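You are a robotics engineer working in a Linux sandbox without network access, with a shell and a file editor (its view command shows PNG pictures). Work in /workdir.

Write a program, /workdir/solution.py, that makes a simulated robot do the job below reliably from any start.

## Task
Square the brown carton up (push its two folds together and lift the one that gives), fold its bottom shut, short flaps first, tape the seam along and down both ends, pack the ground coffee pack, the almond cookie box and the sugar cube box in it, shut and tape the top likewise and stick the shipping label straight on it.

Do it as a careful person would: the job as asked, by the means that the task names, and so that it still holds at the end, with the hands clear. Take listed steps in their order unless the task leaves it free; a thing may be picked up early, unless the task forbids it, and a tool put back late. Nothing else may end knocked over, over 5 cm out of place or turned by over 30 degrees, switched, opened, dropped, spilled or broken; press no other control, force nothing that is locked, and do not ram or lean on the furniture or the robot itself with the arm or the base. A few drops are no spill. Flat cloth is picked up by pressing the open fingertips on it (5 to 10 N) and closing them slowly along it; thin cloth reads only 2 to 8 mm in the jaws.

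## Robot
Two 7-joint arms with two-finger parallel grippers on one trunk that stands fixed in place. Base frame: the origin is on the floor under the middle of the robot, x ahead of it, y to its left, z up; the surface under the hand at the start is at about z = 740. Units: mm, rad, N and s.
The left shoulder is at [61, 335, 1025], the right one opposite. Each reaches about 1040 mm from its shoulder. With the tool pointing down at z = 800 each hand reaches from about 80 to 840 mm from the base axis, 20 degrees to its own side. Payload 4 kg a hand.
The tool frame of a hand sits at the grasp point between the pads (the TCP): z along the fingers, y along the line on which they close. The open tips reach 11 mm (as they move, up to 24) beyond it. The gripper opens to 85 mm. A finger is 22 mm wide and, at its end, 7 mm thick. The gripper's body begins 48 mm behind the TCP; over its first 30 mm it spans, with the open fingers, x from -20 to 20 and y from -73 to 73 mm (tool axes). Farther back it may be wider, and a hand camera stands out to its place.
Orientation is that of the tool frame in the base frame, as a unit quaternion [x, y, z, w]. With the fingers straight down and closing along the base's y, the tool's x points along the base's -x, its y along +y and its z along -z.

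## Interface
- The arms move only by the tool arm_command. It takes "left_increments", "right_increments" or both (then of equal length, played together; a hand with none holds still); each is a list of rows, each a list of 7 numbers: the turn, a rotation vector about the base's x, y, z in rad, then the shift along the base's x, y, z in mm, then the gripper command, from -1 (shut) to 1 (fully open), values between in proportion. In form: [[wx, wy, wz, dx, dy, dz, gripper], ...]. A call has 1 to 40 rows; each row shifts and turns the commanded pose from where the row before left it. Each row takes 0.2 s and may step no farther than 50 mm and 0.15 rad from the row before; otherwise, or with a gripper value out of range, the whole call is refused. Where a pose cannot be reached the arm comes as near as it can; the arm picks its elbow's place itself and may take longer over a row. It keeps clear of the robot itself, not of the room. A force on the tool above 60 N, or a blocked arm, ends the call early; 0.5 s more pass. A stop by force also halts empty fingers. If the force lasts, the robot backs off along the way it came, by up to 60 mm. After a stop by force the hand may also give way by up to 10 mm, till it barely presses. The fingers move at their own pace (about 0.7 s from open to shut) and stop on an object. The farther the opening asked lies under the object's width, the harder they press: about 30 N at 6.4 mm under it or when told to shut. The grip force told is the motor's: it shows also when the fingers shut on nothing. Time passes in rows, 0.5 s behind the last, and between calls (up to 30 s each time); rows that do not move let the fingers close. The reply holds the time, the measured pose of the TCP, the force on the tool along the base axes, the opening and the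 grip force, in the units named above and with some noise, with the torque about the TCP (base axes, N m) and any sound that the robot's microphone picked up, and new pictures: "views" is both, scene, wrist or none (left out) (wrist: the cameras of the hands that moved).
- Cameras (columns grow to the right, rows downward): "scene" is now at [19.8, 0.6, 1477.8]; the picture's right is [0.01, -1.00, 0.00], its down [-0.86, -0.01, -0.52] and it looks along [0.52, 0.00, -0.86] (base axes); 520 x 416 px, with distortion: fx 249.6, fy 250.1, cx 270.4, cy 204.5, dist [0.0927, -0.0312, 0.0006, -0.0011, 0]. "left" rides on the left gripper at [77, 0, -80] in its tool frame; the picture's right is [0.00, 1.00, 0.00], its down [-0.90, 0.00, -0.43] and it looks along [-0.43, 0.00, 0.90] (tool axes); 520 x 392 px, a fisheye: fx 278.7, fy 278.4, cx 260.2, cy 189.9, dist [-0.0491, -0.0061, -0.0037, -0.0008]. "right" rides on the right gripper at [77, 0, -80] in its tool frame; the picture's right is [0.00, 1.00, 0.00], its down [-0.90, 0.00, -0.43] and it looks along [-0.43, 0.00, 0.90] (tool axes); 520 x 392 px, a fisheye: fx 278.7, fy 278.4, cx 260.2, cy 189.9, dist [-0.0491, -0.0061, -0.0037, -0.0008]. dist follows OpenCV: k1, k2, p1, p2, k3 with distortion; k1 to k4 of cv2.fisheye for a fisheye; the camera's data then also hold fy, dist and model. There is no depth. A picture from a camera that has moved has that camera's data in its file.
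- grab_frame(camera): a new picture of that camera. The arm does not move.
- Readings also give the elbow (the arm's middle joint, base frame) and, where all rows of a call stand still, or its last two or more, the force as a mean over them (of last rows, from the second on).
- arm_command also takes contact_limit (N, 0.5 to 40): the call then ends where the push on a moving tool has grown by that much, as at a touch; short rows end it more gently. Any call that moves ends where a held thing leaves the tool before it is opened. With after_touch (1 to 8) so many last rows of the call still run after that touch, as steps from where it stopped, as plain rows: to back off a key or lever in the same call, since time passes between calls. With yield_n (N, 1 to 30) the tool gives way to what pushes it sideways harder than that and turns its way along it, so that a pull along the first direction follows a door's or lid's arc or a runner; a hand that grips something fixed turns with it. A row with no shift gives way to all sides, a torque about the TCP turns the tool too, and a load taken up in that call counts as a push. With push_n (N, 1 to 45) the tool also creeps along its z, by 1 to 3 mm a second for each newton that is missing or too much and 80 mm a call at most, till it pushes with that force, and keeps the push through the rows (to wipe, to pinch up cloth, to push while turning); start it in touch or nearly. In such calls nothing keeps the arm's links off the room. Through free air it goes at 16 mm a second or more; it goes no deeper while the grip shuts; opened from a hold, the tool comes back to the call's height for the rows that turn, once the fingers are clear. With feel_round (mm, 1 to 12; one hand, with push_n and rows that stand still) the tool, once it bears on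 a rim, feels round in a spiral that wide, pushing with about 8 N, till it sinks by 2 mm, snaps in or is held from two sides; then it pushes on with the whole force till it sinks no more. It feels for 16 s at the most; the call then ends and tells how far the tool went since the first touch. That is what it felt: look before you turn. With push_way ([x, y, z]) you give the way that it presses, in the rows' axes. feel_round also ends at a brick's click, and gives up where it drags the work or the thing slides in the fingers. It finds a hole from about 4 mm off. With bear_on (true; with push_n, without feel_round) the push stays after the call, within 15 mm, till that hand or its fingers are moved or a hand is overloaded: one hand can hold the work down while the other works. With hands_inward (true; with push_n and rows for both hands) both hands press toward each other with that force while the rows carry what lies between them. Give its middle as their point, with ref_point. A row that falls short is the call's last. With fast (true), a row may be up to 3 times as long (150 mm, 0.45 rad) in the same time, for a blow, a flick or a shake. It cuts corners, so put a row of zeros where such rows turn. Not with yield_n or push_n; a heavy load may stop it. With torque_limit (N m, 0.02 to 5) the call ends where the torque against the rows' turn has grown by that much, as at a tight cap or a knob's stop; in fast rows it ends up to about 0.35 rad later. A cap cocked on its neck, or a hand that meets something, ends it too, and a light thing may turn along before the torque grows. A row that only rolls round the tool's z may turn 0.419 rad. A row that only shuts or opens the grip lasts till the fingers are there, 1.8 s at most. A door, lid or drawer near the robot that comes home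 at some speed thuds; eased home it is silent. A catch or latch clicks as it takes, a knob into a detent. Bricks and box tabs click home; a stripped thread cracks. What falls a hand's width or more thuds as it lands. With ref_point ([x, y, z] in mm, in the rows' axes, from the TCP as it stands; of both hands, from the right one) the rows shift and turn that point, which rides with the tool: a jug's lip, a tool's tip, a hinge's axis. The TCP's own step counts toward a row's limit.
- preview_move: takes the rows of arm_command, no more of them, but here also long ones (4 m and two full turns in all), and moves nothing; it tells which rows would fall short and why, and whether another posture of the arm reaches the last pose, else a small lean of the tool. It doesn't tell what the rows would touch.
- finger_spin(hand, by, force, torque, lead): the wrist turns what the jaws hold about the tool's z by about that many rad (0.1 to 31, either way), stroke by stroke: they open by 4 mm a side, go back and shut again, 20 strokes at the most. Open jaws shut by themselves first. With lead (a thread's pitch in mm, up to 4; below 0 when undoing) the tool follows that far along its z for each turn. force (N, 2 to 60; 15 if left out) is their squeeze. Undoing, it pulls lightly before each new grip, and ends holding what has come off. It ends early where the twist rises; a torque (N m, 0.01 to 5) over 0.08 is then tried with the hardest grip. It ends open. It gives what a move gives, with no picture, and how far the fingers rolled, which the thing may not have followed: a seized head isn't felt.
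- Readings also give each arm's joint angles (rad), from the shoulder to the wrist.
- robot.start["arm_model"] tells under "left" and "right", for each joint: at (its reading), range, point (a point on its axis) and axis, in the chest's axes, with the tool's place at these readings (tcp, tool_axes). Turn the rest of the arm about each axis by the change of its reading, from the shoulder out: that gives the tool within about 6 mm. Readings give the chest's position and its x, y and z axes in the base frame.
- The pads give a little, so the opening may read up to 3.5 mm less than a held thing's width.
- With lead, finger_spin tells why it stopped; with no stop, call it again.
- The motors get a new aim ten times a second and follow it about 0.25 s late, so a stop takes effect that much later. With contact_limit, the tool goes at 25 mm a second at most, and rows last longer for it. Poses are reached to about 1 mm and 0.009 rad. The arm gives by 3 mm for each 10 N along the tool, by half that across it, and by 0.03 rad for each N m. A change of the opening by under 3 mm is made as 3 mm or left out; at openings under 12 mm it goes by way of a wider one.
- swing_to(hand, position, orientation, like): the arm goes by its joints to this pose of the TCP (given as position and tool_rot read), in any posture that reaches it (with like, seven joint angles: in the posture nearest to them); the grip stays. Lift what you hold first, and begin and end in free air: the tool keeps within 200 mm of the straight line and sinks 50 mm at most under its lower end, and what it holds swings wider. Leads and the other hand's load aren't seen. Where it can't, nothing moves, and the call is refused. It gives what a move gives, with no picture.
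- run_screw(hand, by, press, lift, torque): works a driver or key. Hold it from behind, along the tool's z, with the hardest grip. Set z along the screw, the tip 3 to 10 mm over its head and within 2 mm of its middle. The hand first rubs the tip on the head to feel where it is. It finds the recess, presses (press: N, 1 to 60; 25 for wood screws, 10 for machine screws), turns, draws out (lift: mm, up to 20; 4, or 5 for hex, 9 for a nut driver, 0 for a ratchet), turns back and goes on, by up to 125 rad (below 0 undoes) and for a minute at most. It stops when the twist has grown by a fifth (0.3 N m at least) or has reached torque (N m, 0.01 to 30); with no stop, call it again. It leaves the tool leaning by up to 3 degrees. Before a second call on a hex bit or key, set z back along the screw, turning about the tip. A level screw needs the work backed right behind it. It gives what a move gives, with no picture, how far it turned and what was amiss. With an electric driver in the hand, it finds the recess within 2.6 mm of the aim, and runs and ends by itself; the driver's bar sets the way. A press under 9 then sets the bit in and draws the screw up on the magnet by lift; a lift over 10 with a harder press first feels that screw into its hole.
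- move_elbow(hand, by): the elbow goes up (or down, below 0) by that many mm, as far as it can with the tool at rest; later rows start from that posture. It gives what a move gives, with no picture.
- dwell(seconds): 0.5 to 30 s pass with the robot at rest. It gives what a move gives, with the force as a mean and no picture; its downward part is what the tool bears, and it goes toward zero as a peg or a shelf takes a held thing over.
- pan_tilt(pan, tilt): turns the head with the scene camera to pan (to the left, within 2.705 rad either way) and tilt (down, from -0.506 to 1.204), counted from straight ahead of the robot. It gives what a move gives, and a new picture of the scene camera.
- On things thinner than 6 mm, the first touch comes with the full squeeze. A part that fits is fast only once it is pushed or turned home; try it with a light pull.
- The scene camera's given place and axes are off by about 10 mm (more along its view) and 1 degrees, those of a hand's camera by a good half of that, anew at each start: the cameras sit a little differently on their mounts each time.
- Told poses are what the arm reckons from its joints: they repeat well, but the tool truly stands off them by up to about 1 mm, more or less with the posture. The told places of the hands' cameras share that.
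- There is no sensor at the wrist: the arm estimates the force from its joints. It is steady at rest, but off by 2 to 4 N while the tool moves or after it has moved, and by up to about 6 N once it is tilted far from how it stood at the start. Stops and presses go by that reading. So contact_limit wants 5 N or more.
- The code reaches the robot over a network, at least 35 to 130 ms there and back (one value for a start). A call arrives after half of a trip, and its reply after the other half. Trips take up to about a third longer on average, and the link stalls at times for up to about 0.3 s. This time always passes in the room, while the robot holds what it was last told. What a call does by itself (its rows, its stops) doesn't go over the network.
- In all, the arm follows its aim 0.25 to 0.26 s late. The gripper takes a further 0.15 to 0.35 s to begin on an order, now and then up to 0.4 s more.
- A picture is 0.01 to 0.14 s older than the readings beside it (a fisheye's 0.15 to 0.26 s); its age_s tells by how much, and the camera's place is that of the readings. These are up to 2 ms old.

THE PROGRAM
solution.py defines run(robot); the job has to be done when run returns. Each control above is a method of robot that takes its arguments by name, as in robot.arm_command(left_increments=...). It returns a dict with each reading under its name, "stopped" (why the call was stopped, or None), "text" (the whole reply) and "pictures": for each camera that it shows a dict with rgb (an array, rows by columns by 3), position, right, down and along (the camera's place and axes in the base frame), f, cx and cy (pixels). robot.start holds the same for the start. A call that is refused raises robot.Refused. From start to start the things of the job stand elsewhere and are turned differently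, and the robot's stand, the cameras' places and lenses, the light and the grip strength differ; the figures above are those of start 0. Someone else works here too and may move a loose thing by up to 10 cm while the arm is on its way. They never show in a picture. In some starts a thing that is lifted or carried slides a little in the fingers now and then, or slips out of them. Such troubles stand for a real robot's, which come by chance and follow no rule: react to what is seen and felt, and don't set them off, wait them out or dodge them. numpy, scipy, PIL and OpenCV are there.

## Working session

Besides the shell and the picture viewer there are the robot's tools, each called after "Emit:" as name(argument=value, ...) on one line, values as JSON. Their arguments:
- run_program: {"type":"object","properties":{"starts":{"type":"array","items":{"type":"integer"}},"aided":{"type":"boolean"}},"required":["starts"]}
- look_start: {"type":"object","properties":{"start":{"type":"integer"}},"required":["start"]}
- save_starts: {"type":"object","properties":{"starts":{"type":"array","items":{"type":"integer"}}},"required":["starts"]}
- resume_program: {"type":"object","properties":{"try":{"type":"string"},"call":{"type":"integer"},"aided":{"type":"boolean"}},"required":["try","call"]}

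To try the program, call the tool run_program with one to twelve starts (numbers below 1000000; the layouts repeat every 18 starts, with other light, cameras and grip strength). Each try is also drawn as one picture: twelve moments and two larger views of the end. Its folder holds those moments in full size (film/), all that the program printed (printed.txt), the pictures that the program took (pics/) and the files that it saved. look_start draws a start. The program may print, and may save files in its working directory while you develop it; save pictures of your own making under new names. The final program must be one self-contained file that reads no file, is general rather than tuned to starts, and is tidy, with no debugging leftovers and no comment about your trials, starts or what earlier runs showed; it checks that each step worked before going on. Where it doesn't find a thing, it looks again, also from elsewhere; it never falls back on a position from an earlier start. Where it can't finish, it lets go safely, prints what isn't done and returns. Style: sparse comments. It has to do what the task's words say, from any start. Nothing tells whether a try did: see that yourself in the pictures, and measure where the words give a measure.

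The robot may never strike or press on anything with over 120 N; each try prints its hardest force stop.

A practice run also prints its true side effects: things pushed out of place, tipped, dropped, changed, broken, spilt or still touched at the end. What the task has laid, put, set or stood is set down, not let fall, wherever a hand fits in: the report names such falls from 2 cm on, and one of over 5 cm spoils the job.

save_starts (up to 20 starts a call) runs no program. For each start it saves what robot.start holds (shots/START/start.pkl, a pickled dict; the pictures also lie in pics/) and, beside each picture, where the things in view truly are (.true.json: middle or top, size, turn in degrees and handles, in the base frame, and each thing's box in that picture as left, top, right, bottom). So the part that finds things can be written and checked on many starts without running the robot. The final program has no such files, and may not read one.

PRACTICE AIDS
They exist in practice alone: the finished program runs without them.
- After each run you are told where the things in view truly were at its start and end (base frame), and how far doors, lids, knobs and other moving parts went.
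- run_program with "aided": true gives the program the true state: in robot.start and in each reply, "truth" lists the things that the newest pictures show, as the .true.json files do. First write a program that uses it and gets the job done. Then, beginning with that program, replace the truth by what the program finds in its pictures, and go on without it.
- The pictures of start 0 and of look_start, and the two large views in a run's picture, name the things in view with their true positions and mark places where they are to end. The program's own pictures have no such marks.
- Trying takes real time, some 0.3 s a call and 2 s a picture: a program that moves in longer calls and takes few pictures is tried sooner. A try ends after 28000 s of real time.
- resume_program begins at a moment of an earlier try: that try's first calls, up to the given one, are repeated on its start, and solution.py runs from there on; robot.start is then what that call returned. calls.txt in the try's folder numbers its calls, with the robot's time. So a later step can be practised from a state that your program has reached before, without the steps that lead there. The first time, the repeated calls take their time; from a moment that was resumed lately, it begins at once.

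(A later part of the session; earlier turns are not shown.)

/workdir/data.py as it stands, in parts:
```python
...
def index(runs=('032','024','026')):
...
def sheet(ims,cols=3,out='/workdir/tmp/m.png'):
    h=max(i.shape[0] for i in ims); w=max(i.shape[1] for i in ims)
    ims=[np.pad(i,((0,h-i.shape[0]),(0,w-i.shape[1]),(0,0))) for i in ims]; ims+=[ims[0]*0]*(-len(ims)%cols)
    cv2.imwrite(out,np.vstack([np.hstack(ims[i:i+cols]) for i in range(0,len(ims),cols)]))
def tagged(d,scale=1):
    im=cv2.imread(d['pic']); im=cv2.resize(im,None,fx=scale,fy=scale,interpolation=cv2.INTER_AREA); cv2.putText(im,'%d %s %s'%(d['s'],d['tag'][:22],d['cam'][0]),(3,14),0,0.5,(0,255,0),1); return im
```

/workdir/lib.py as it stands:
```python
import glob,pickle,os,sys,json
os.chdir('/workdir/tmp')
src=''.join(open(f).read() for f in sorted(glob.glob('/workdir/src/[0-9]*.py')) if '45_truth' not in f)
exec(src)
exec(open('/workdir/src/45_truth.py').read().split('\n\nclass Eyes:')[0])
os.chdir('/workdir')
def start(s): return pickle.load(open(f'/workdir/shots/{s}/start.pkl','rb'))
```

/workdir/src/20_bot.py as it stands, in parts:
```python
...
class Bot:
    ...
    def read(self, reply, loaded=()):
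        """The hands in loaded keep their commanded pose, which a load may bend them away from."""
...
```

```bash
cd /workdir && cat runs/034_start55/log.txt | cut -c1-260 | tail -60
```

```text
   posture left 0.15 -> 0.31 [-1.01  0.61 -1.5   1.55  0.61  1.55 -0.5 ]
   posture right -1.00 -> 0.36 [-1.2   0.7  -1.5   1.45  0.7   1.62 -0.24]
#1 survey:1472 t=1 |l 451,90,1083 F0,-0,0 w85 |r 462,-424,1090 F1,2,-0 w85
        q 0.30,0.38,-0.38,1.29,0.14,1.49,2.47 e209,290,1416 g0 | 0.45,0.31,0.95,1.47,-0.25,1.49,-2.64 e183,-280,1424 g0
#2 survey:1472 t=6 |l 451,382,1059 F0,0,0 w85 |r 462,-424,1090 F1,2,0 w85
        q 0.05,0.21,0.23,1.58,-0.04,1.36,0.18 e149,331,1436 g0 | 0.45,0.31,0.95,1.46,-0.26,1.50,-2.64 e184,-280,1424 g0
#3 survey:1472 t=11 |l 450,380,1060 F0,0,-0 w85 |r 462,-424,1090 F0,2,0 w85
        q -1.00,0.57,-1.44,1.55,0.56,1.51,-0.45 e169,522,1383 g0 | 0.45,0.31,0.95,1.46,-0.26,1.50,-2.64 e184,-280,1424 g0
#4 survey:1472 t=19 |l 450,380,1060 F-0,-0,0 w85 |r 450,-500,1090 F-1,2,1 w85
        q -1.00,0.56,-1.44,1.55,0.56,1.51,-0.45 e169,522,1383 g0 | -1.18,0.63,-1.44,1.37,0.62,1.66,-0.17 e143,-557,1369 g0
#5 survey:1472 t=20 |l 450,380,1060 F1,0,-1 w85 |r 450,-500,1060 F-1,1,0 w85
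        q -1.00,0.56,-1.44,1.55,0.56,1.51,-0.45 e169,522,1383 g0 | -1.19,0.66,-1.44,1.45,0.65,1.59,-0.20 e144,-569,1361 g0
   mount left [ 2.01 -5.89 -0.52  0.    0.    0.29] [0.04 0.1 ]
   mount right [ 0.56 -3.49 -9.25  0.    0.   -0.42] [-0.    0.06]
#9 peer:1451 t=29 |l 300,-8,965 F0,-0,0 w85 |r 450,-500,1060 F-0,1,0 w85
        q 0.23,0.58,-1.11,1.70,0.54,1.22,-1.47 e281,288,1381 g0 | -1.19,0.66,-1.44,1.45,0.65,1.59,-0.20 e144,-569,1361 g0
   mount left [ 2.01 -5.89 -0.52  0.    0.    0.29] [0.04 0.1 ]
   found ground coffee pack 309 -24 178.7 q 0.84 ERR 1.8 2.0 -0.3
#11 peer:1451 t=32 |l 282,124,965 F1,0,0 w85 |r 450,-500,1060 F-0,1,1 w85
        q -0.30,0.30,-1.28,2.02,0.33,1.05,-1.13 e169,374,1429 g0 | -1.19,0.66,-1.44,1.45,0.65,1.59,-0.20 e144,-569,1361 g0
   mount left [ 2.02 -5.9  -0.5   0.    0.    0.31] [0.04 0.11]
   found almond cookie box 291 110 169.0 q 0.83 ERR 1.2 1.5 -0.0
   posture left 0.14 -> 0.48 [-0.02  0.83 -1.5   1.39  0.83  1.64 -1.37]
#13 peer:1451 t=34 |l 281,124,1030 F-0,1,-1 w85 |r 450,-500,1060 F-1,1,1 w85
        q -0.51,0.20,-1.44,1.88,0.22,1.24,-1.00 e124,378,1438 g0 | -1.19,0.66,-1.44,1.45,0.65,1.59,-0.20 e144,-569,1361 g0
#14 peer:1451 t=35 |l 424,40,1030 F0,2,0 w85 |r 450,-500,1060 F-0,0,1 w85
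        q 0.06,0.60,-1.07,1.40,0.52,1.45,-1.12 e294,324,1375 g0 | -1.19,0.66,-1.44,1.45,0.65,1.59,-0.20 e144,-569,1361 g0
#15 peer:1451 t=37 |l 424,41,1030 F-0,0,-0 w85 |r 450,-500,1060 F-0,1,1 w85
        q -0.02,0.78,-1.42,1.40,0.77,1.59,-1.32 e351,347,1329 g0 | -1.19,0.66,-1.44,1.45,0.65,1.59,-0.20 e144,-569,1361 g0
#16 peer:1451 t=38 |l 423,40,964 F1,0,1 w85 |r 450,-500,1060 F-0,1,0 w85
        q -0.02,0.85,-1.37,1.53,0.83,1.45,-1.39 e371,348,1308 g0 | -1.19,0.66,-1.44,1.45,0.65,1.59,-0.20 e144,-569,1361 g0
   mount left [ 2.04 -5.93 -0.61  0.    0.    0.26] [0.04 0.1 ]
   found sugar cube box 433 23 55.8 q 0.82 ERR -2.6 1.2 -0.2
#18 peer:1451 t=41 |l 572,48,965 F0,1,1 w85 |r 450,-500,1060 F-1,0,1 w85
        q 0.06,1.02,-1.28,1.03,0.95,1.63,-1.03 e414,319,1252 g0 | -1.19,0.66,-1.44,1.45,0.65,1.59,-0.20 e144,-569,1361 g0
   found label 584 28 4.3 q 0.83 ERR 1.9 2.0 -0.7
#20 peer:1450 t=44 |l 451,381,1060 F1,0,0 w85 |r 450,-500,1060 F-2,0,1 w85
        q -0.98,0.79,-1.73,1.55,0.78,1.69,-0.68 e211,581,1327 g0 | -1.19,0.66,-1.44,1.45,0.65,1.59,-0.20 e144,-569,1361 g0
#21 peer:1451 t=46 |l 451,381,1060 F1,0,1 w85 |r 427,-558,1050 F0,1,0 w85
        q -0.98,0.79,-1.72,1.55,0.78,1.69,-0.68 e212,581,1327 g0 | -1.33,0.69,-1.46,1.47,0.69,1.57,-0.09 e112,-589,1352 g0
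   mount right [ 0.54 -3.48 -9.26  0.    0.   -0.43] [-0.01  0.03]
   found tape gun 427 -583 6.9 q 0.89 ERR 1.9 -2.3 0.9
#23 peer:1451 t=49 |l 451,381,1060 F1,1,1 w85 |r 576,-229,1050 F1,0,0 w85
        q -0.98,0.79,-1.72,1.55,0.78,1.69,-0.68 e212,581,1327 g0 | -0.31,0.78,-1.18,1.10,0.71,1.66,-0.67 e335,-428,1328 g0
   mount right [ 0.54 -3.49 -9.24  0.    0.   -0.43] [-0.01  0.02]
   found flat carton 520 -218 329.2 q 0.95 ERR 3.8 -2.4 0.2
   scene [ 5.08 -3.25 -0.29  0.35  0.97  0.84] 0.6
   found leaflet 799 -172 2.5 q 0.00 ERR 13.4 -0.1 -0.5
   try 480 -240 14 cost 5 ease 0.38
== 1 squaring the carton  call 24 t=49 
   try 546 -195 -78 cost 60 ease 0.47
#25 slide:1511 t=58 |l 588,-172,911 F0,1,-1 w0 |r 556,-225,900 F0,1,1 w6 STOP row 23 (right hand): the force on the tool passed its limit at 60 N (the readings are from after the stop); the commanded pose is now the measured one
        q 0.19,1.27,-1.52,1.32,1.66,1.16,0.72 e455,266,1155 g34 | -0.50,1.27,-1.70,1.50,1.20,1.61,1.99 e405,-533,1156 g2
   SHORT left hand : row 22 (row 22: the arm would meet the other arm; short by 27.0 mm and 0.087 rad)
FAILED a hand ran into something | run:1983 square:1528 slide:1511 travel:564 play:492
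   T failed bb=0 bt=0 bw=178 fb=0 ft=0 lb=0 lt=0 lw=2
   T failed c=518,-214,742 yaw=-31.0 tilt=0 bb=0 bt=0 bw=178 fb=0 ft=0 lb=0 lt=0 lw=2
   T failed c=518,-214,742 yaw=-31.0 tilt=0 bb=0 bt=0 bw=178 fb=0 ft=0 lb=0 lt=0 lw=2
#29 let_go:1964 t=60 |l 588,-169,952 F4,-1,-2 w0 |r 560,-228,909 F3,1,-2 w0 STOP row 4 (left hand): the arm was blocked (hand on the other arm); the commanded pose is now the measured one
        q 0.27,1.24,-1.61,1.09,1.54,1.38,0.92 e444,234,1168 g34 | -0.50,1.28,-1.72,1.42,1.15,1.65,2.05 e406,-534,1151 g0
```

```bash
cd /workdir && ./lg 034_start64 1 400 170 | grep -v "^#.*\(survey\|peer\)" | tail -75
```

```text
#66 see_open:1575 t=169 |l 430,60,1090 F-1,-0,-1 w60 |r 570,-340,1004 F-2,-2,0 w60
#67 see_open:1575 t=173 |l 430,60,1090 F-0,0,-1 w60 |r 438,-221,1123 F-0,-1,1 w85
#68 see_open:1575 t=176 |l 430,60,1090 F-0,1,0 w60 |r 437,-222,1124 F-0,-1,-0 w85
#69 see_open:1575 t=178 |l 429,60,1004 F-1,0,-1 w85 |r 437,-221,1123 F-1,-2,0 w85
   mount right [-3.32 -2.84  3.37  0.    0.    0.34] [0.05 0.08]
   carton q 0.69 moved -2.5 -4.1 -0.1 [-0. -2. -1. -1.  3.] ERR -1.0 -4.6 -0.1
   T seen c=445,-142,861 yaw=-161.0 tilt=90 bw=90 lb=2 lw=90 rw=90
== 3 folding the bottom  call 70 t=178 box 469 -215 18.9
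#71 spread:1637 t=183 |l 433,-111,1042 F2,-1,-0 w30 |r 505,-319,1042 F-1,0,-0 w30
#72 spread:1638 t=185 |l 450,-157,982 F-0,-2,1 w30 |r 488,-272,982 F-1,-0,1 w30
#73 spread:1639 t=187 |l 435,-116,979 F1,-8,2 w30 |r 502,-313,979 F-2,6,2 w30
   T spread c=449,-143,861 yaw=-161.0 tilt=90 bb=-42 bw=93 fb=-39 lw=87 rw=87
#75 spread:1641 t=190 |l 443,-138,1064 F-1,-1,-1 w30 |r 495,-292,1065 F-1,-1,0 w30
#76 see_open:1575 t=193 |l 430,56,1064 F0,-0,-0 w85 |r 436,-226,1123 F0,-1,0 w85
   carton q 0.65 moved 1.1 -2.0 0.2 [ 2. -2. -1. 18.  1.] ERR -4.0 -3.1 0.0
   T seen c=450,-144,861 yaw=-161.0 tilt=90 bb=-19 bw=93 fb=-18 lw=87 rw=87
#78 fold_short:1650 t=197 |l 345,-259,1026 F0,-0,-0 w0 |r 597,-173,1027 F-2,-1,1 w0
#79 fold_short:1651 t=198 |l 345,-259,977 F-1,-1,0 w0 |r 597,-173,978 F-1,-0,1 w0
#80 fold_short:1652 t=203 |l 420,-233,920 F0,-0,3 w0 |r 523,-200,920 F-1,-1,4 w0
   T short c=443,-149,861 yaw=-163.0 tilt=90 bb=-19 bw=92 fb=-18 lb=115 lw=88 rb=106 rw=88
#82 fold_short:1655 t=206 |l 423,-78,1026 F-1,-2,0 w60 |r 484,-252,1035 F0,-1,0 w85
   carton q 0.87 moved -11.3 2.1 -1.5 [  1. -59. -60.  21.   1.] ERR -4.9 0.3 0.5
   T seen c=443,-148,861 yaw=-163.0 tilt=90 bb=-19 bw=92 fb=-18 lb=64 lw=88 rb=59 rw=88
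#84 fold_short:1657 t=209 |l 420,-92,956 F-0,0,-1 w60 |r 470,-254,969 F-0,-0,1 w85
#85 fold_short:1658 t=210 |l 420,-92,956 F-0,1,-1 w60 |r 470,-254,900 F-0,-3,5 w85
   T pressed c=443,-148,861 yaw=-163.0 tilt=90 bb=-19 bw=92 fb=-18 lb=110 lw=88 rb=111 rw=88
#87 shut:1669 t=214 |l 449,-186,935 F1,-1,9 w60 |r 470,-253,900 F-1,0,4 w85
   T long 1 c=447,-160,861 yaw=-162.0 tilt=90 bb=-19 bt=10 bw=92 fb=88 lb=110 lw=88 rb=111 rw=88
#89 shut:1671 t=216 |l 449,-186,934 F-0,0,8 w60 |r 498,-343,956 F-2,-0,0 w60
#90 shut:1672 t=220 |l 449,-185,933 F-1,1,7 w60 |r 470,-252,936 F-0,-3,6 w60
   T long 2 c=442,-145,860 yaw=-163.0 tilt=90 bb=86 bw=93 fb=90 ft=11 lb=90 lw=87 rb=90 rw=87
#92 shut:1675 t=225 |l 401,-194,1012 F-2,0,-0 w85 |r 522,-418,1042 F-1,-2,-0 w60
#93 shut:1676 t=228 |l 411,-233,983 F-0,1,0 w85 |r 522,-418,1042 F-1,-2,-0 w60
#94 shut:1678 t=230 |l 412,-234,923 F1,1,15 w88 |r 522,-418,1042 F-1,-2,-1 w60
#95 shut:1679 t=232 |l 412,-234,922 F1,1,20 w88 |r 522,-418,1042 F-1,-2,-1 w60
   T span 19.4 c=442,-147,861 yaw=-163.0 tilt=90 bb=90 bw=92 fb=90 lb=90 lw=88 rb=90 rw=88
   carton q 0.80 moved -1.0 0.9 -0.0 [3.] ERR 16.1 1.5 17.5
   T seen c=442,-147,861 yaw=-163.0 tilt=90 bb=90 bw=92 fb=90 lb=90 lw=88 rb=90 rw=88
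== 4 taping the bottom  call 97 t=232 box 458 -217 17.5
   posture right 0.00 -> 0.00 [-1.06  0.63 -1.2   1.72  0.62  1.24  0.18]
#98 fetch_gun:1692 t=235 |l 412,-234,922 F1,1,20 w88 |r 453,-454,880 F-0,-2,1 w55
   found tape gun 550 -390 172.3 q 0.98 ERR 71.5 -2.4 -33.7
   posture right -1.00 -> 0.00 [ 0.07  0.61  0.3   1.3  -0.18  1.25 -3.05]
#100 fetch_gun:1692 t=237 |l 412,-234,922 F1,1,20 w88 |r 453,-454,960 F-0,-1,1 w55
#101 fetch_gun:1692 t=241 |l 412,-234,922 F1,1,20 w88 |r 596,-379,960 F-0,-1,1 w55
#102 fetch_gun:1692 t=257 |l 412,-234,922 F0,1,20 w88 |r 595,-379,960 F-0,-0,0 w55
#103 fetch_gun:1692 t=259 |l 412,-234,922 F0,1,21 w88 |r 595,-380,880 F-0,-1,0 w55
   found tape gun 479 -381 321.7 q 0.97 ERR 11.3 37.2 -64.3
   posture right -1.00 -> 0.35 [-0.99  0.74 -1.5   1.83  0.77  1.33 -1.37]
#105 fetch_gun:1692 t=261 |l 412,-234,922 F0,2,20 w88 |r 595,-379,1090 F-1,-1,0 w55
#106 fetch_gun:1692 t=268 |l 412,-234,922 F0,2,20 w88 |r 434,-367,1090 F-0,0,0 w55
#107 fetch_gun:1692 t=269 |l 412,-234,922 F0,1,19 w88 |r 435,-367,880 F-0,-2,-0 w55
   found tape gun 548 -410 141.4 q 0.98 ERR 60.7 -19.3 -64.6
   posture right -1.00 -> 0.00 [-0.49  0.69 -0.6   1.26 -2.76 -1.3  -0.78]
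#109 fetch_gun:1692 t=272 |l 412,-234,922 F0,1,20 w88 |r 434,-367,1090 F0,-2,0 w55
#110 fetch_gun:1692 t=289 |l 412,-234,922 F0,1,20 w88 |r 592,-423,1090 F1,-2,0 w55
#111 fetch_gun:1692 t=291 |l 412,-234,922 F0,1,20 w88 |r 592,-424,879 F-1,-1,0 w55
   found tape gun 503 -359 270.6 q 0.97 ERR 42.0 46.3 64.6
   posture right -1.00 -> 0.25 [-0.7   0.66 -1.2   1.68  0.64  1.26 -2.2 ]
#113 fetch_gun:1692 t=294 |l 412,-234,922 F0,1,20 w88 |r 592,-423,1090 F1,-2,1 w55
#114 fetch_gun:1692 t=306 |l 412,-234,922 F0,1,20 w88 |r 484,-316,1090 F0,-1,0 w55
#115 fetch_gun:1692 t=308 |l 411,-232,920 F-3,5,19 w88 |r 485,-319,880 F1,-6,3 w55
   found tape gun 494 -427 42.6 q 0.98 ERR 4.5 -11.1 16.6
FAILED the tape gun can't be taken | run:1983 <lambda>:1971 tape:1784 fetch_gun:1705
   T failed c=441,-146,861 yaw=-162.0 tilt=90 bb=90 bw=93 fb=90 lb=90 lw=87 rb=90 rw=87
   T failed c=441,-146,861 yaw=-162.0 tilt=90 bb=90 bw=93 fb=90 lb=90 lw=87 rb=90 rw=87
   T failed c=441,-146,861 yaw=-162.0 tilt=90 bb=90 bw=93 fb=90 lb=90 lw=87 rb=90 rw=87
#120 let_go:1964 t=311 |l 392,-202,1034 F-1,0,1 w85 |r 485,-316,880 F-0,-2,1 w55 STOP row 3 (left hand): the held thing left the tool; the commanded pose is now the measu
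#121 let_go:1964 t=312 |l 384,-188,1090 F-0,1,-1 w85 |r 485,-317,880 F-0,-2,1 w55
#122 let_go:1964 t=313 |l 383,-188,1090 F-0,1,-1 w85 |r 485,-316,1090 F-0,-2,0 w55
   posture left 0.01 -> 0.33 [-1.01  0.61 -1.5   1.55  0.61  1.55 -0.5 ]
#123 let_go:1967 t=314 |l 383,-188,1090 F-0,1,-1 w85 |r 485,-316,1090 F-0,-2,0 w55
#124 let_go:1967 t=321 |l 450,380,1090 F2,0,0 w85 |r 485,-316,1090 F-1,-1,0 w55
#125 let_go:1967 t=324 |l 450,380,1090 F0,0,-1 w85 |r 450,-500,1060 F-1,-1,1 w85
#126 let_go:1967 t=325 |l 451,379,1060 F-1,-0,-0 w85 |r 450,-500,1060 F0,-1,0 w85
```

```bash
cd /workdir && ./lg 034_start68 1 400 170 | grep -v "^#" | head -40; grep -h "found\|scene \[" runs/034_*/log.txt | awk '{print}' | grep ERR | awk '{n=$2" "$3; e=sqrt($(NF-2)^2+$(NF-1)^2); if(e>4.5||$NF>1.5||$NF<-1.5) print FILENAME, $0}' | head -40
```

```text
== 0 finding the things  call 0 t=0 
   mount left [ 7.61 -0.2   4.9   0.    0.    0.73] [0.02 0.08]
   mount right [-5.97  5.06 -3.88  0.    0.   -0.27] [-0.04  0.02]
   posture left 0.14 -> 0.39 [-0.17  0.71 -1.5   1.57  0.71  1.53 -1.34]
   mount left [ 7.6  -0.15  4.82  0.    0.    0.68] [0.02 0.08]
   found ground coffee pack 381 83 181.9 q 0.69 ERR -0.1 -1.0 0.9
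   mount left [ 7.61 -0.23  4.83  0.    0.    0.7 ] [0.02 0.08]
   found almond cookie box 443 237 79.9 q 0.43 ERR 0.4 0.8 -0.1
   mount left [ 7.62 -0.21  4.82  0.    0.    0.74] [0.02 0.07]
   found almond cookie box 442 237 79.8 q 0.41 ERR 0.9 0.5 -0.2
   found almond cookie box 443 237 79.7 q 0.40 ERR 0.5 0.6 -0.3
   found almond cookie box 442 237 80.0 q 0.36 ERR 0.7 0.0 0.0
   found almond cookie box 442 237 79.8 q 0.37 ERR 0.6 -0.1 -0.2
   found almond cookie box 442 237 79.7 q 0.42 ERR 0.7 0.4 -0.3
   found almond cookie box 443 237 80.0 q 0.40 ERR 0.8 0.9 0.0
   found almond cookie box 442 237 79.4 q 0.41 ERR 0.8 0.4 -0.6
   found almond cookie box 442 237 80.1 q 0.44 ERR 0.9 0.4 0.1
   found almond cookie box 441 236 81.2 q 0.43 ERR 2.1 -0.4 1.2
   found almond cookie box 465 209 176.5 q 0.33 ERR 24.8 27.4 -83.5
   found almond cookie box 711 209 0.2 q -0.01 ERR -18.5 269.8 -79.8
   found almond cookie box 268 -206 36.4 q 0.29 ERR 467.3 -94.1 -43.6
   found almond cookie box 613 24 95.7 q -0.04 ERR 181.3 205.4 15.7
   found almond cookie box 632 107 157.5 q 0.37 ERR 95.8 210.1 77.5
   mount right [-6.    5.03 -3.87  0.    0.   -0.21] [-0.04  0.01]
   found almond cookie box 253 -100 159.1 q 0.34 ERR 366.0 -127.4 79.1
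   mount right [-6.04  5.05 -3.85  0.    0.   -0.26] [-0.04  0.01]
   found almond cookie box 648 -195 33.8 q -0.01 ERR 390.3 278.1 -46.2
   mount right [-6.01  5.02 -3.78  0.    0.   -0.22] [-0.03  0.01]
   found almond cookie box 678 -122 169.8 q 0.05 ERR 313.1 295.1 89.8
   found almond cookie box 279 -306 -10.6 q 0.19 ERR 564.1 -65.9 89.4
   found almond cookie box 603 -341 -7.0 q 0.23 ERR 542.4 258.8 -87.0
   found almond cookie box 676 -340 152.1 q 0.09 ERR 529.0 330.4 72.1
FAILED the almond cookie box isn't to be found | run:1983 <lambda>:1970 survey:1475 peer:1459
   T failed bw=178 rw=2
   T failed c=429,-135,742 yaw=-72.0 tilt=0 bw=178 rw=2
   T failed c=429,-135,742 yaw=-72.0 tilt=0 bw=178 rw=2
-    found leaflet 703 -181 -1.9 q 0.00 ERR 14.4 0.2 -0.9
-    found leaflet 799 -172 2.5 q 0.00 ERR 13.4 -0.1 -0.5
-    found leaflet 710 -353 12.7 q 0.00 ERR 9.2 -1.3 -0.3
-    found leaflet 710 -166 -3.4 q 0.00 ERR 15.6 0.0 0.6
-    found ground coffee pack 501 28 8.9 q 0.82 ERR 6.9 -1.0 -0.1
-    found almond cookie box 505 164 93.2 q 0.60 ERR 0.3 -6.7 0.2
-    found sugar cube box 621 104 74.3 q 0.77 ERR -2.4 6.5 0.3
-    found label 713 78 -5.0 q 0.72 ERR 7.3 1.2 -1.0
-    found leaflet 853 -252 -5.2 q 0.00 ERR 11.8 0.9 -2.2
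-    found leaflet 803 -351 7.9 q 0.00 ERR 10.2 2.7 -2.1
-    found leaflet 819 -74 -3.9 q 0.00 ERR 18.1 -4.0 2.1
-    found flat carton 547 -66 283.3 q 0.95 ERR 21.2 57.5 -72.7
-    found flat carton 548 -67 283.3 q 0.93 ERR 22.4 56.8 -72.7
-    found tape gun 550 -390 172.3 q 0.98 ERR 71.5 -2.4 -33.7
-    found tape gun 479 -381 321.7 q 0.97 ERR 11.3 37.2 -64.3
-    found tape gun 548 -410 141.4 q 0.98 ERR 60.7 -19.3 -64.6
-    found tape gun 503 -359 270.6 q 0.97 ERR 42.0 46.3 64.6
-    found tape gun 494 -427 42.6 q 0.98 ERR 4.5 -11.1 16.6
-    found leaflet 735 -265 -2.8 q 0.00 ERR 10.7 -2.3 -0.8
-    found almond cookie box 465 209 176.5 q 0.33 ERR 24.8 27.4 -83.5
-    found almond cookie box 711 209 0.2 q -0.01 ERR -18.5 269.8 -79.8
-    found almond cookie box 268 -206 36.4 q 0.29 ERR 467.3 -94.1 -43.6
-    found almond cookie box 613 24 95.7 q -0.04 ERR 181.3 205.4 15.7
-    found almond cookie box 632 107 157.5 q 0.37 ERR 95.8 210.1 77.5
-    found almond cookie box 253 -100 159.1 q 0.34 ERR 366.0 -127.4 79.1
-    found almond cookie box 648 -195 33.8 q -0.01 ERR 390.3 278.1 -46.2
-    found almond cookie box 678 -122 169.8 q 0.05 ERR 313.1 295.1 89.8
-    found almond cookie box 279 -306 -10.6 q 0.19 ERR 564.1 -65.9 89.4
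-    found almond cookie box 603 -341 -7.0 q 0.23 ERR 542.4 258.8 -87.0
-    found almond cookie box 676 -340 152.1 q 0.09 ERR 529.0 330.4 72.1
-    found sugar cube box 520 97 42.2 q 0.60 ERR 1.1 0.2 -1.8
```

```bash
cd /workdir && cat data.py tmp/ev.py mont.py | head -120; ls runs/034_start64/pics | head -50 | tr '\n' ' '; grep -l "ERR 6.9 -1.0" runs/034_*/log.txt; grep -l "ERR 21.2 57.5" runs/034_*/log.txt
```

```text
exec(open('/workdir/lib.py').read())
import re
def loadpic(path):
    path=path.replace('.png','')
    d=json.load(open(path+'.json')); d['rgb']=cv2.imread(path+'.png')[...,::-1].copy(); return d
def index(runs=('032','024','026')):
    out=[]
    for r in sorted(sum((glob.glob('/workdir/runs/%s_start*'%x) for x in runs),[])):
        pics=sorted(glob.glob(r+'/pics/*.png'),key=lambda p:int(os.path.basename(p).split('_')[0]))[3:]
        lines=[json.loads(l) for l in open(r+'/seen.jsonl')]
        if len(pics)!=len(lines): print('mismatch',r,len(pics),len(lines))
        for p,d in zip(pics,lines):
            assert d['cam'] in p,(p,d['cam'])
            d.update(pic=p,run=os.path.basename(r),s=int(r.split('start')[1])); out.append(d)
    return out
def sheet(ims,cols=3,out='/workdir/tmp/m.png'):
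    h=max(i.shape[0] for i in ims); w=max(i.shape[1] for i in ims)
    ims=[np.pad(i,((0,h-i.shape[0]),(0,w-i.shape[1]),(0,0))) for i in ims]; ims+=[ims[0]*0]*(-len(ims)%cols)
    cv2.imwrite(out,np.vstack([np.hstack(ims[i:i+cols]) for i in range(0,len(ims),cols)]))
def tagged(d,scale=1):
    im=cv2.imread(d['pic']); im=cv2.resize(im,None,fx=scale,fy=scale,interpolation=cv2.INTER_AREA); cv2.putText(im,'%d %s %s'%(d['s'],d['tag'][:22],d['cam'][0]),(3,14),0,0.5,(0,255,0),1); return im
exec(open('/workdir/data.py').read())
RUNS=('032','024','026','033')
def setups(D):
    f='/workdir/tmp/setups.pkl'; S=pickle.load(open(f,'rb')) if os.path.exists(f) else {}
    for run in sorted(set(d['run'] for d in D)):
        for cam in HANDS+('scene',):
            if (run,cam) in S: continue
            L=[d for d in D if d['run']==run and d['cam']==cam]
            if cam=='scene': S[run,cam]=(np.zeros(6),View(loadpic(L[0]['pic'])).cast(),1); continue
            V=[View(loadpic(d['pic'])) for d in L if re.match('cal|closer|carton lying|carton open, b|carton shut' if cam=='right' else 'cal|closer|carton shut',d['tag'])][:6]
            if not V: continue
            e=mount_error(V); S[run,cam]=(e,tuple(np.median([v.cast() for v in V[:3]],0)),1)
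    pickle.dump(S,open(f,'wb')); return S
def opening_of(d):
    t=d['tag']
    if 'opening' in d: return d['opening']
    if t.startswith('gun'): return 21
    calls=LOGW.setdefault(d['run'],[(int(m[0]),float(m[1]),float(m[2])) for m in re.findall(r'^#(\d+) .*?\|l .*? w(\d+) \|r .*? w(\d+)',open('/workdir/runs/%s/log.txt'%d['run']).read(),re.M)])
    c=[c for c in calls if c[0]<=d['call']]
    return c[-1][1+(d['cam']=='right')] if c and d['cam']!='scene' else 85
LOGW={}
def view_of(d):
    e,cast,_=SET[d['run'],d['cam']]
    return View(loadpic(d['pic'])).mounted(e).classify(cast,opening_of(d))
def draw(v,parts,scale=1,col=(0,255,0),im=None):
    im=cv2.resize(v.rgb[...,::-1],None,fx=scale,fy=scale,interpolation=cv2.INTER_CUBIC) if im is None else im
    for kind,w,P in parts:
        if w<0: continue
        ax=tool(P.mean(0)-v.eye,v.axes[:,0]); q=(P-v.eye)@ax; i=cv2.convexHull((q[:,:2]/q[:,2:]*300).astype(np.float32),returnPoints=False)[:,0]
        Q=np.vstack([np.linspace(a,b,8) for a,b in zip(P[i],np.roll(P[i],-1,0))])
        cv2.polylines(im,[np.round(((v.project(Q)+0.5)*scale-0.5)*16).astype(np.int32)],True,col,1,cv2.LINE_AA,4)
    return im
D=index(RUNS); SET=setups(D)
KN=eval(open('/workdir/tmp/known.json').read())
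def first(d): return {k.replace('brown carton ',''):v for k,v in KN['K'][str(d['s']%18)].items()}
for k,v in json.load(open('/workdir/tmp/leaf.json')).items(): KN['K'][k].setdefault('carton leaflet',v)
for d in D:
    if d['tag'] in ('survey','cal','closer','calibrate'):
        for k,v in d['truth'].items(): KN['K'][str(d['s']%18)].setdefault(k,v)
import sys,glob,cv2,numpy as np
run=sys.argv[1]; names=sys.argv[2:]
ims=[]
for n in names:
    crop=None
    if ':' in n: n,c=n.split(':'); crop=[int(x) for x in c.split(',')]
    im=cv2.imread(glob.glob(f'/workdir/runs/{run}/pics/{n}*.png')[0])
    if crop: im=im[crop[1]:crop[3],crop[0]:crop[2]]
    s=330/im.shape[0]; ims.append(cv2.resize(im,None,fx=s,fy=s,interpolation=cv2.INTER_CUBIC if s>1 else cv2.INTER_AREA)[:330])
rows=[np.hstack(ims[i:i+3]) for i in range(0,len(ims),3)]
W=max(r.shape[1] for r in rows)
cv2.imwrite('/workdir/tmp/m.png',np.vstack([np.pad(r,((0,0),(0,W-r.shape[1]),(0,0))) for r in rows]))
000_left.json 000_left.png 000_right.json 000_right.png 000_scene.json 000_scene.png 003_left.json 003_left.png 004_right.json 004_right.png 005_scene.json 005_scene.png 012_left.json 012_left.png 014_left.json 014_left.png 017_left.json 017_left.png 019_left.json 019_left.png 023_right.json 023_right.png 027_left.json 027_left.png 030_left.json 030_left.png 031_right.json 031_right.png 038_left.json 038_left.png 039_right.json 039_right.png 042_left.json 042_left.png 043_right.json 043_right.png 050_scene.json 050_scene.png 053_scene.json 053_scene.png 055_scene.json 055_scene.png 059_scene.json 059_scene.png 061_right.json 061_right.png 075_scene.json 075_scene.png 077_scene.json 077_scene.png runs/034_start59/log.txt
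runs/034_start64/log.txt
```

```bash
cd /workdir && cat > tmp/v1.py <<'E'
exec(open('/workdir/data.py').read())
D=index(('034',))
a=[d for d in D if d['s']==64 and 'tape gun' in d['tag']]
b=[d for d in D if d['s']==68 and 'cookie' in d['tag']]
c=[d for d in D if d['s']==59 and d['cam']=='left']
sheet([tagged(d) for d in a[:3]+b[:3]+c[:3]],3)
E
python3 tmp/v1.py; grep -h "mount\|found" runs/034_start59/log.txt | head -20
```

```text
mismatch /workdir/runs/034_start68 36 32
   mount left [-1.45  7.97  0.05  0.    0.    0.58] [0.05 0.09]
   mount right [ 6.29 -2.24 -8.48  0.    0.    0.21] [0.05 0.06]
   mount left [-1.45  7.99  0.03  0.    0.    0.55] [0.05 0.08]
   found ground coffee pack 501 28 8.9 q 0.82 ERR 6.9 -1.0 -0.1
   mount left [-1.47  7.98  0.    0.    0.    0.54] [0.05 0.08]
   found almond cookie box 505 164 93.2 q 0.60 ERR 0.3 -6.7 0.2
   mount left [-1.44  7.93  0.05  0.    0.    0.63] [0.05 0.08]
   found sugar cube box 621 104 74.3 q 0.77 ERR -2.4 6.5 0.3
   found label 713 78 -5.0 q 0.72 ERR 7.3 1.2 -1.0
   mount right [ 6.29 -2.24 -8.5   0.    0.    0.2 ] [0.04 0.03]
   found tape gun 602 -508 -3.8 q 0.90 ERR -1.8 -0.2 0.2
   mount right [ 6.3  -2.21 -8.35  0.    0.    0.2 ] [0.04 0.04]
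   found flat carton 565 -167 301.5 q 0.95 ERR -1.1 -1.1 0.5
   found leaflet 853 -252 -5.2 q 0.00 ERR 11.8 0.9 -2.2Traceback (most recent call last):
  File "/workdir/tmp/v1.py", line 2, in <module>
    D=index(('034',))
  File "<string>", line 13, in index
AssertionError: ('/workdir/runs/034_start68/pics/018_scene.png', 'left')
```

View /workdir/tmp/m.png

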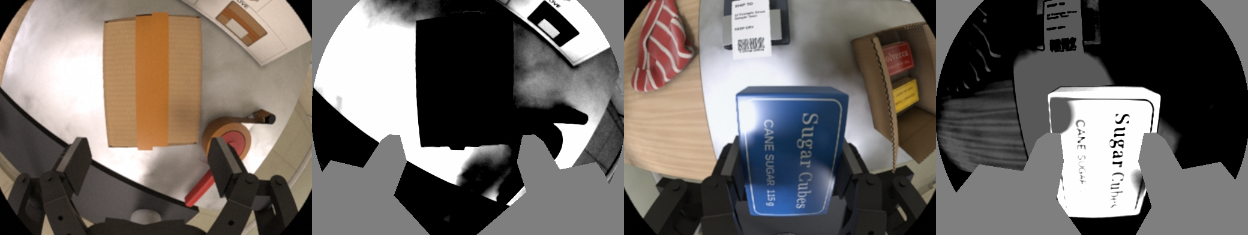

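```bash
cd /workdir && python3 - <<'E'
s=open('data.py').read()
s=s.replace("""        if len(pics)!=len(lines): print('mismatch',r,len(pics),len(lines))
""","""        if len(pics)!=len(lines):
            keep=[]; it=iter(pics)
            for d in lines:
                if d['tag'].startswith('search'): next(it)
                keep.append(next(it))
            pics=keep
""")
open('data.py','w').write(s)
E
python3 tmp/v1.py && echo ok
```

```text
ok
```

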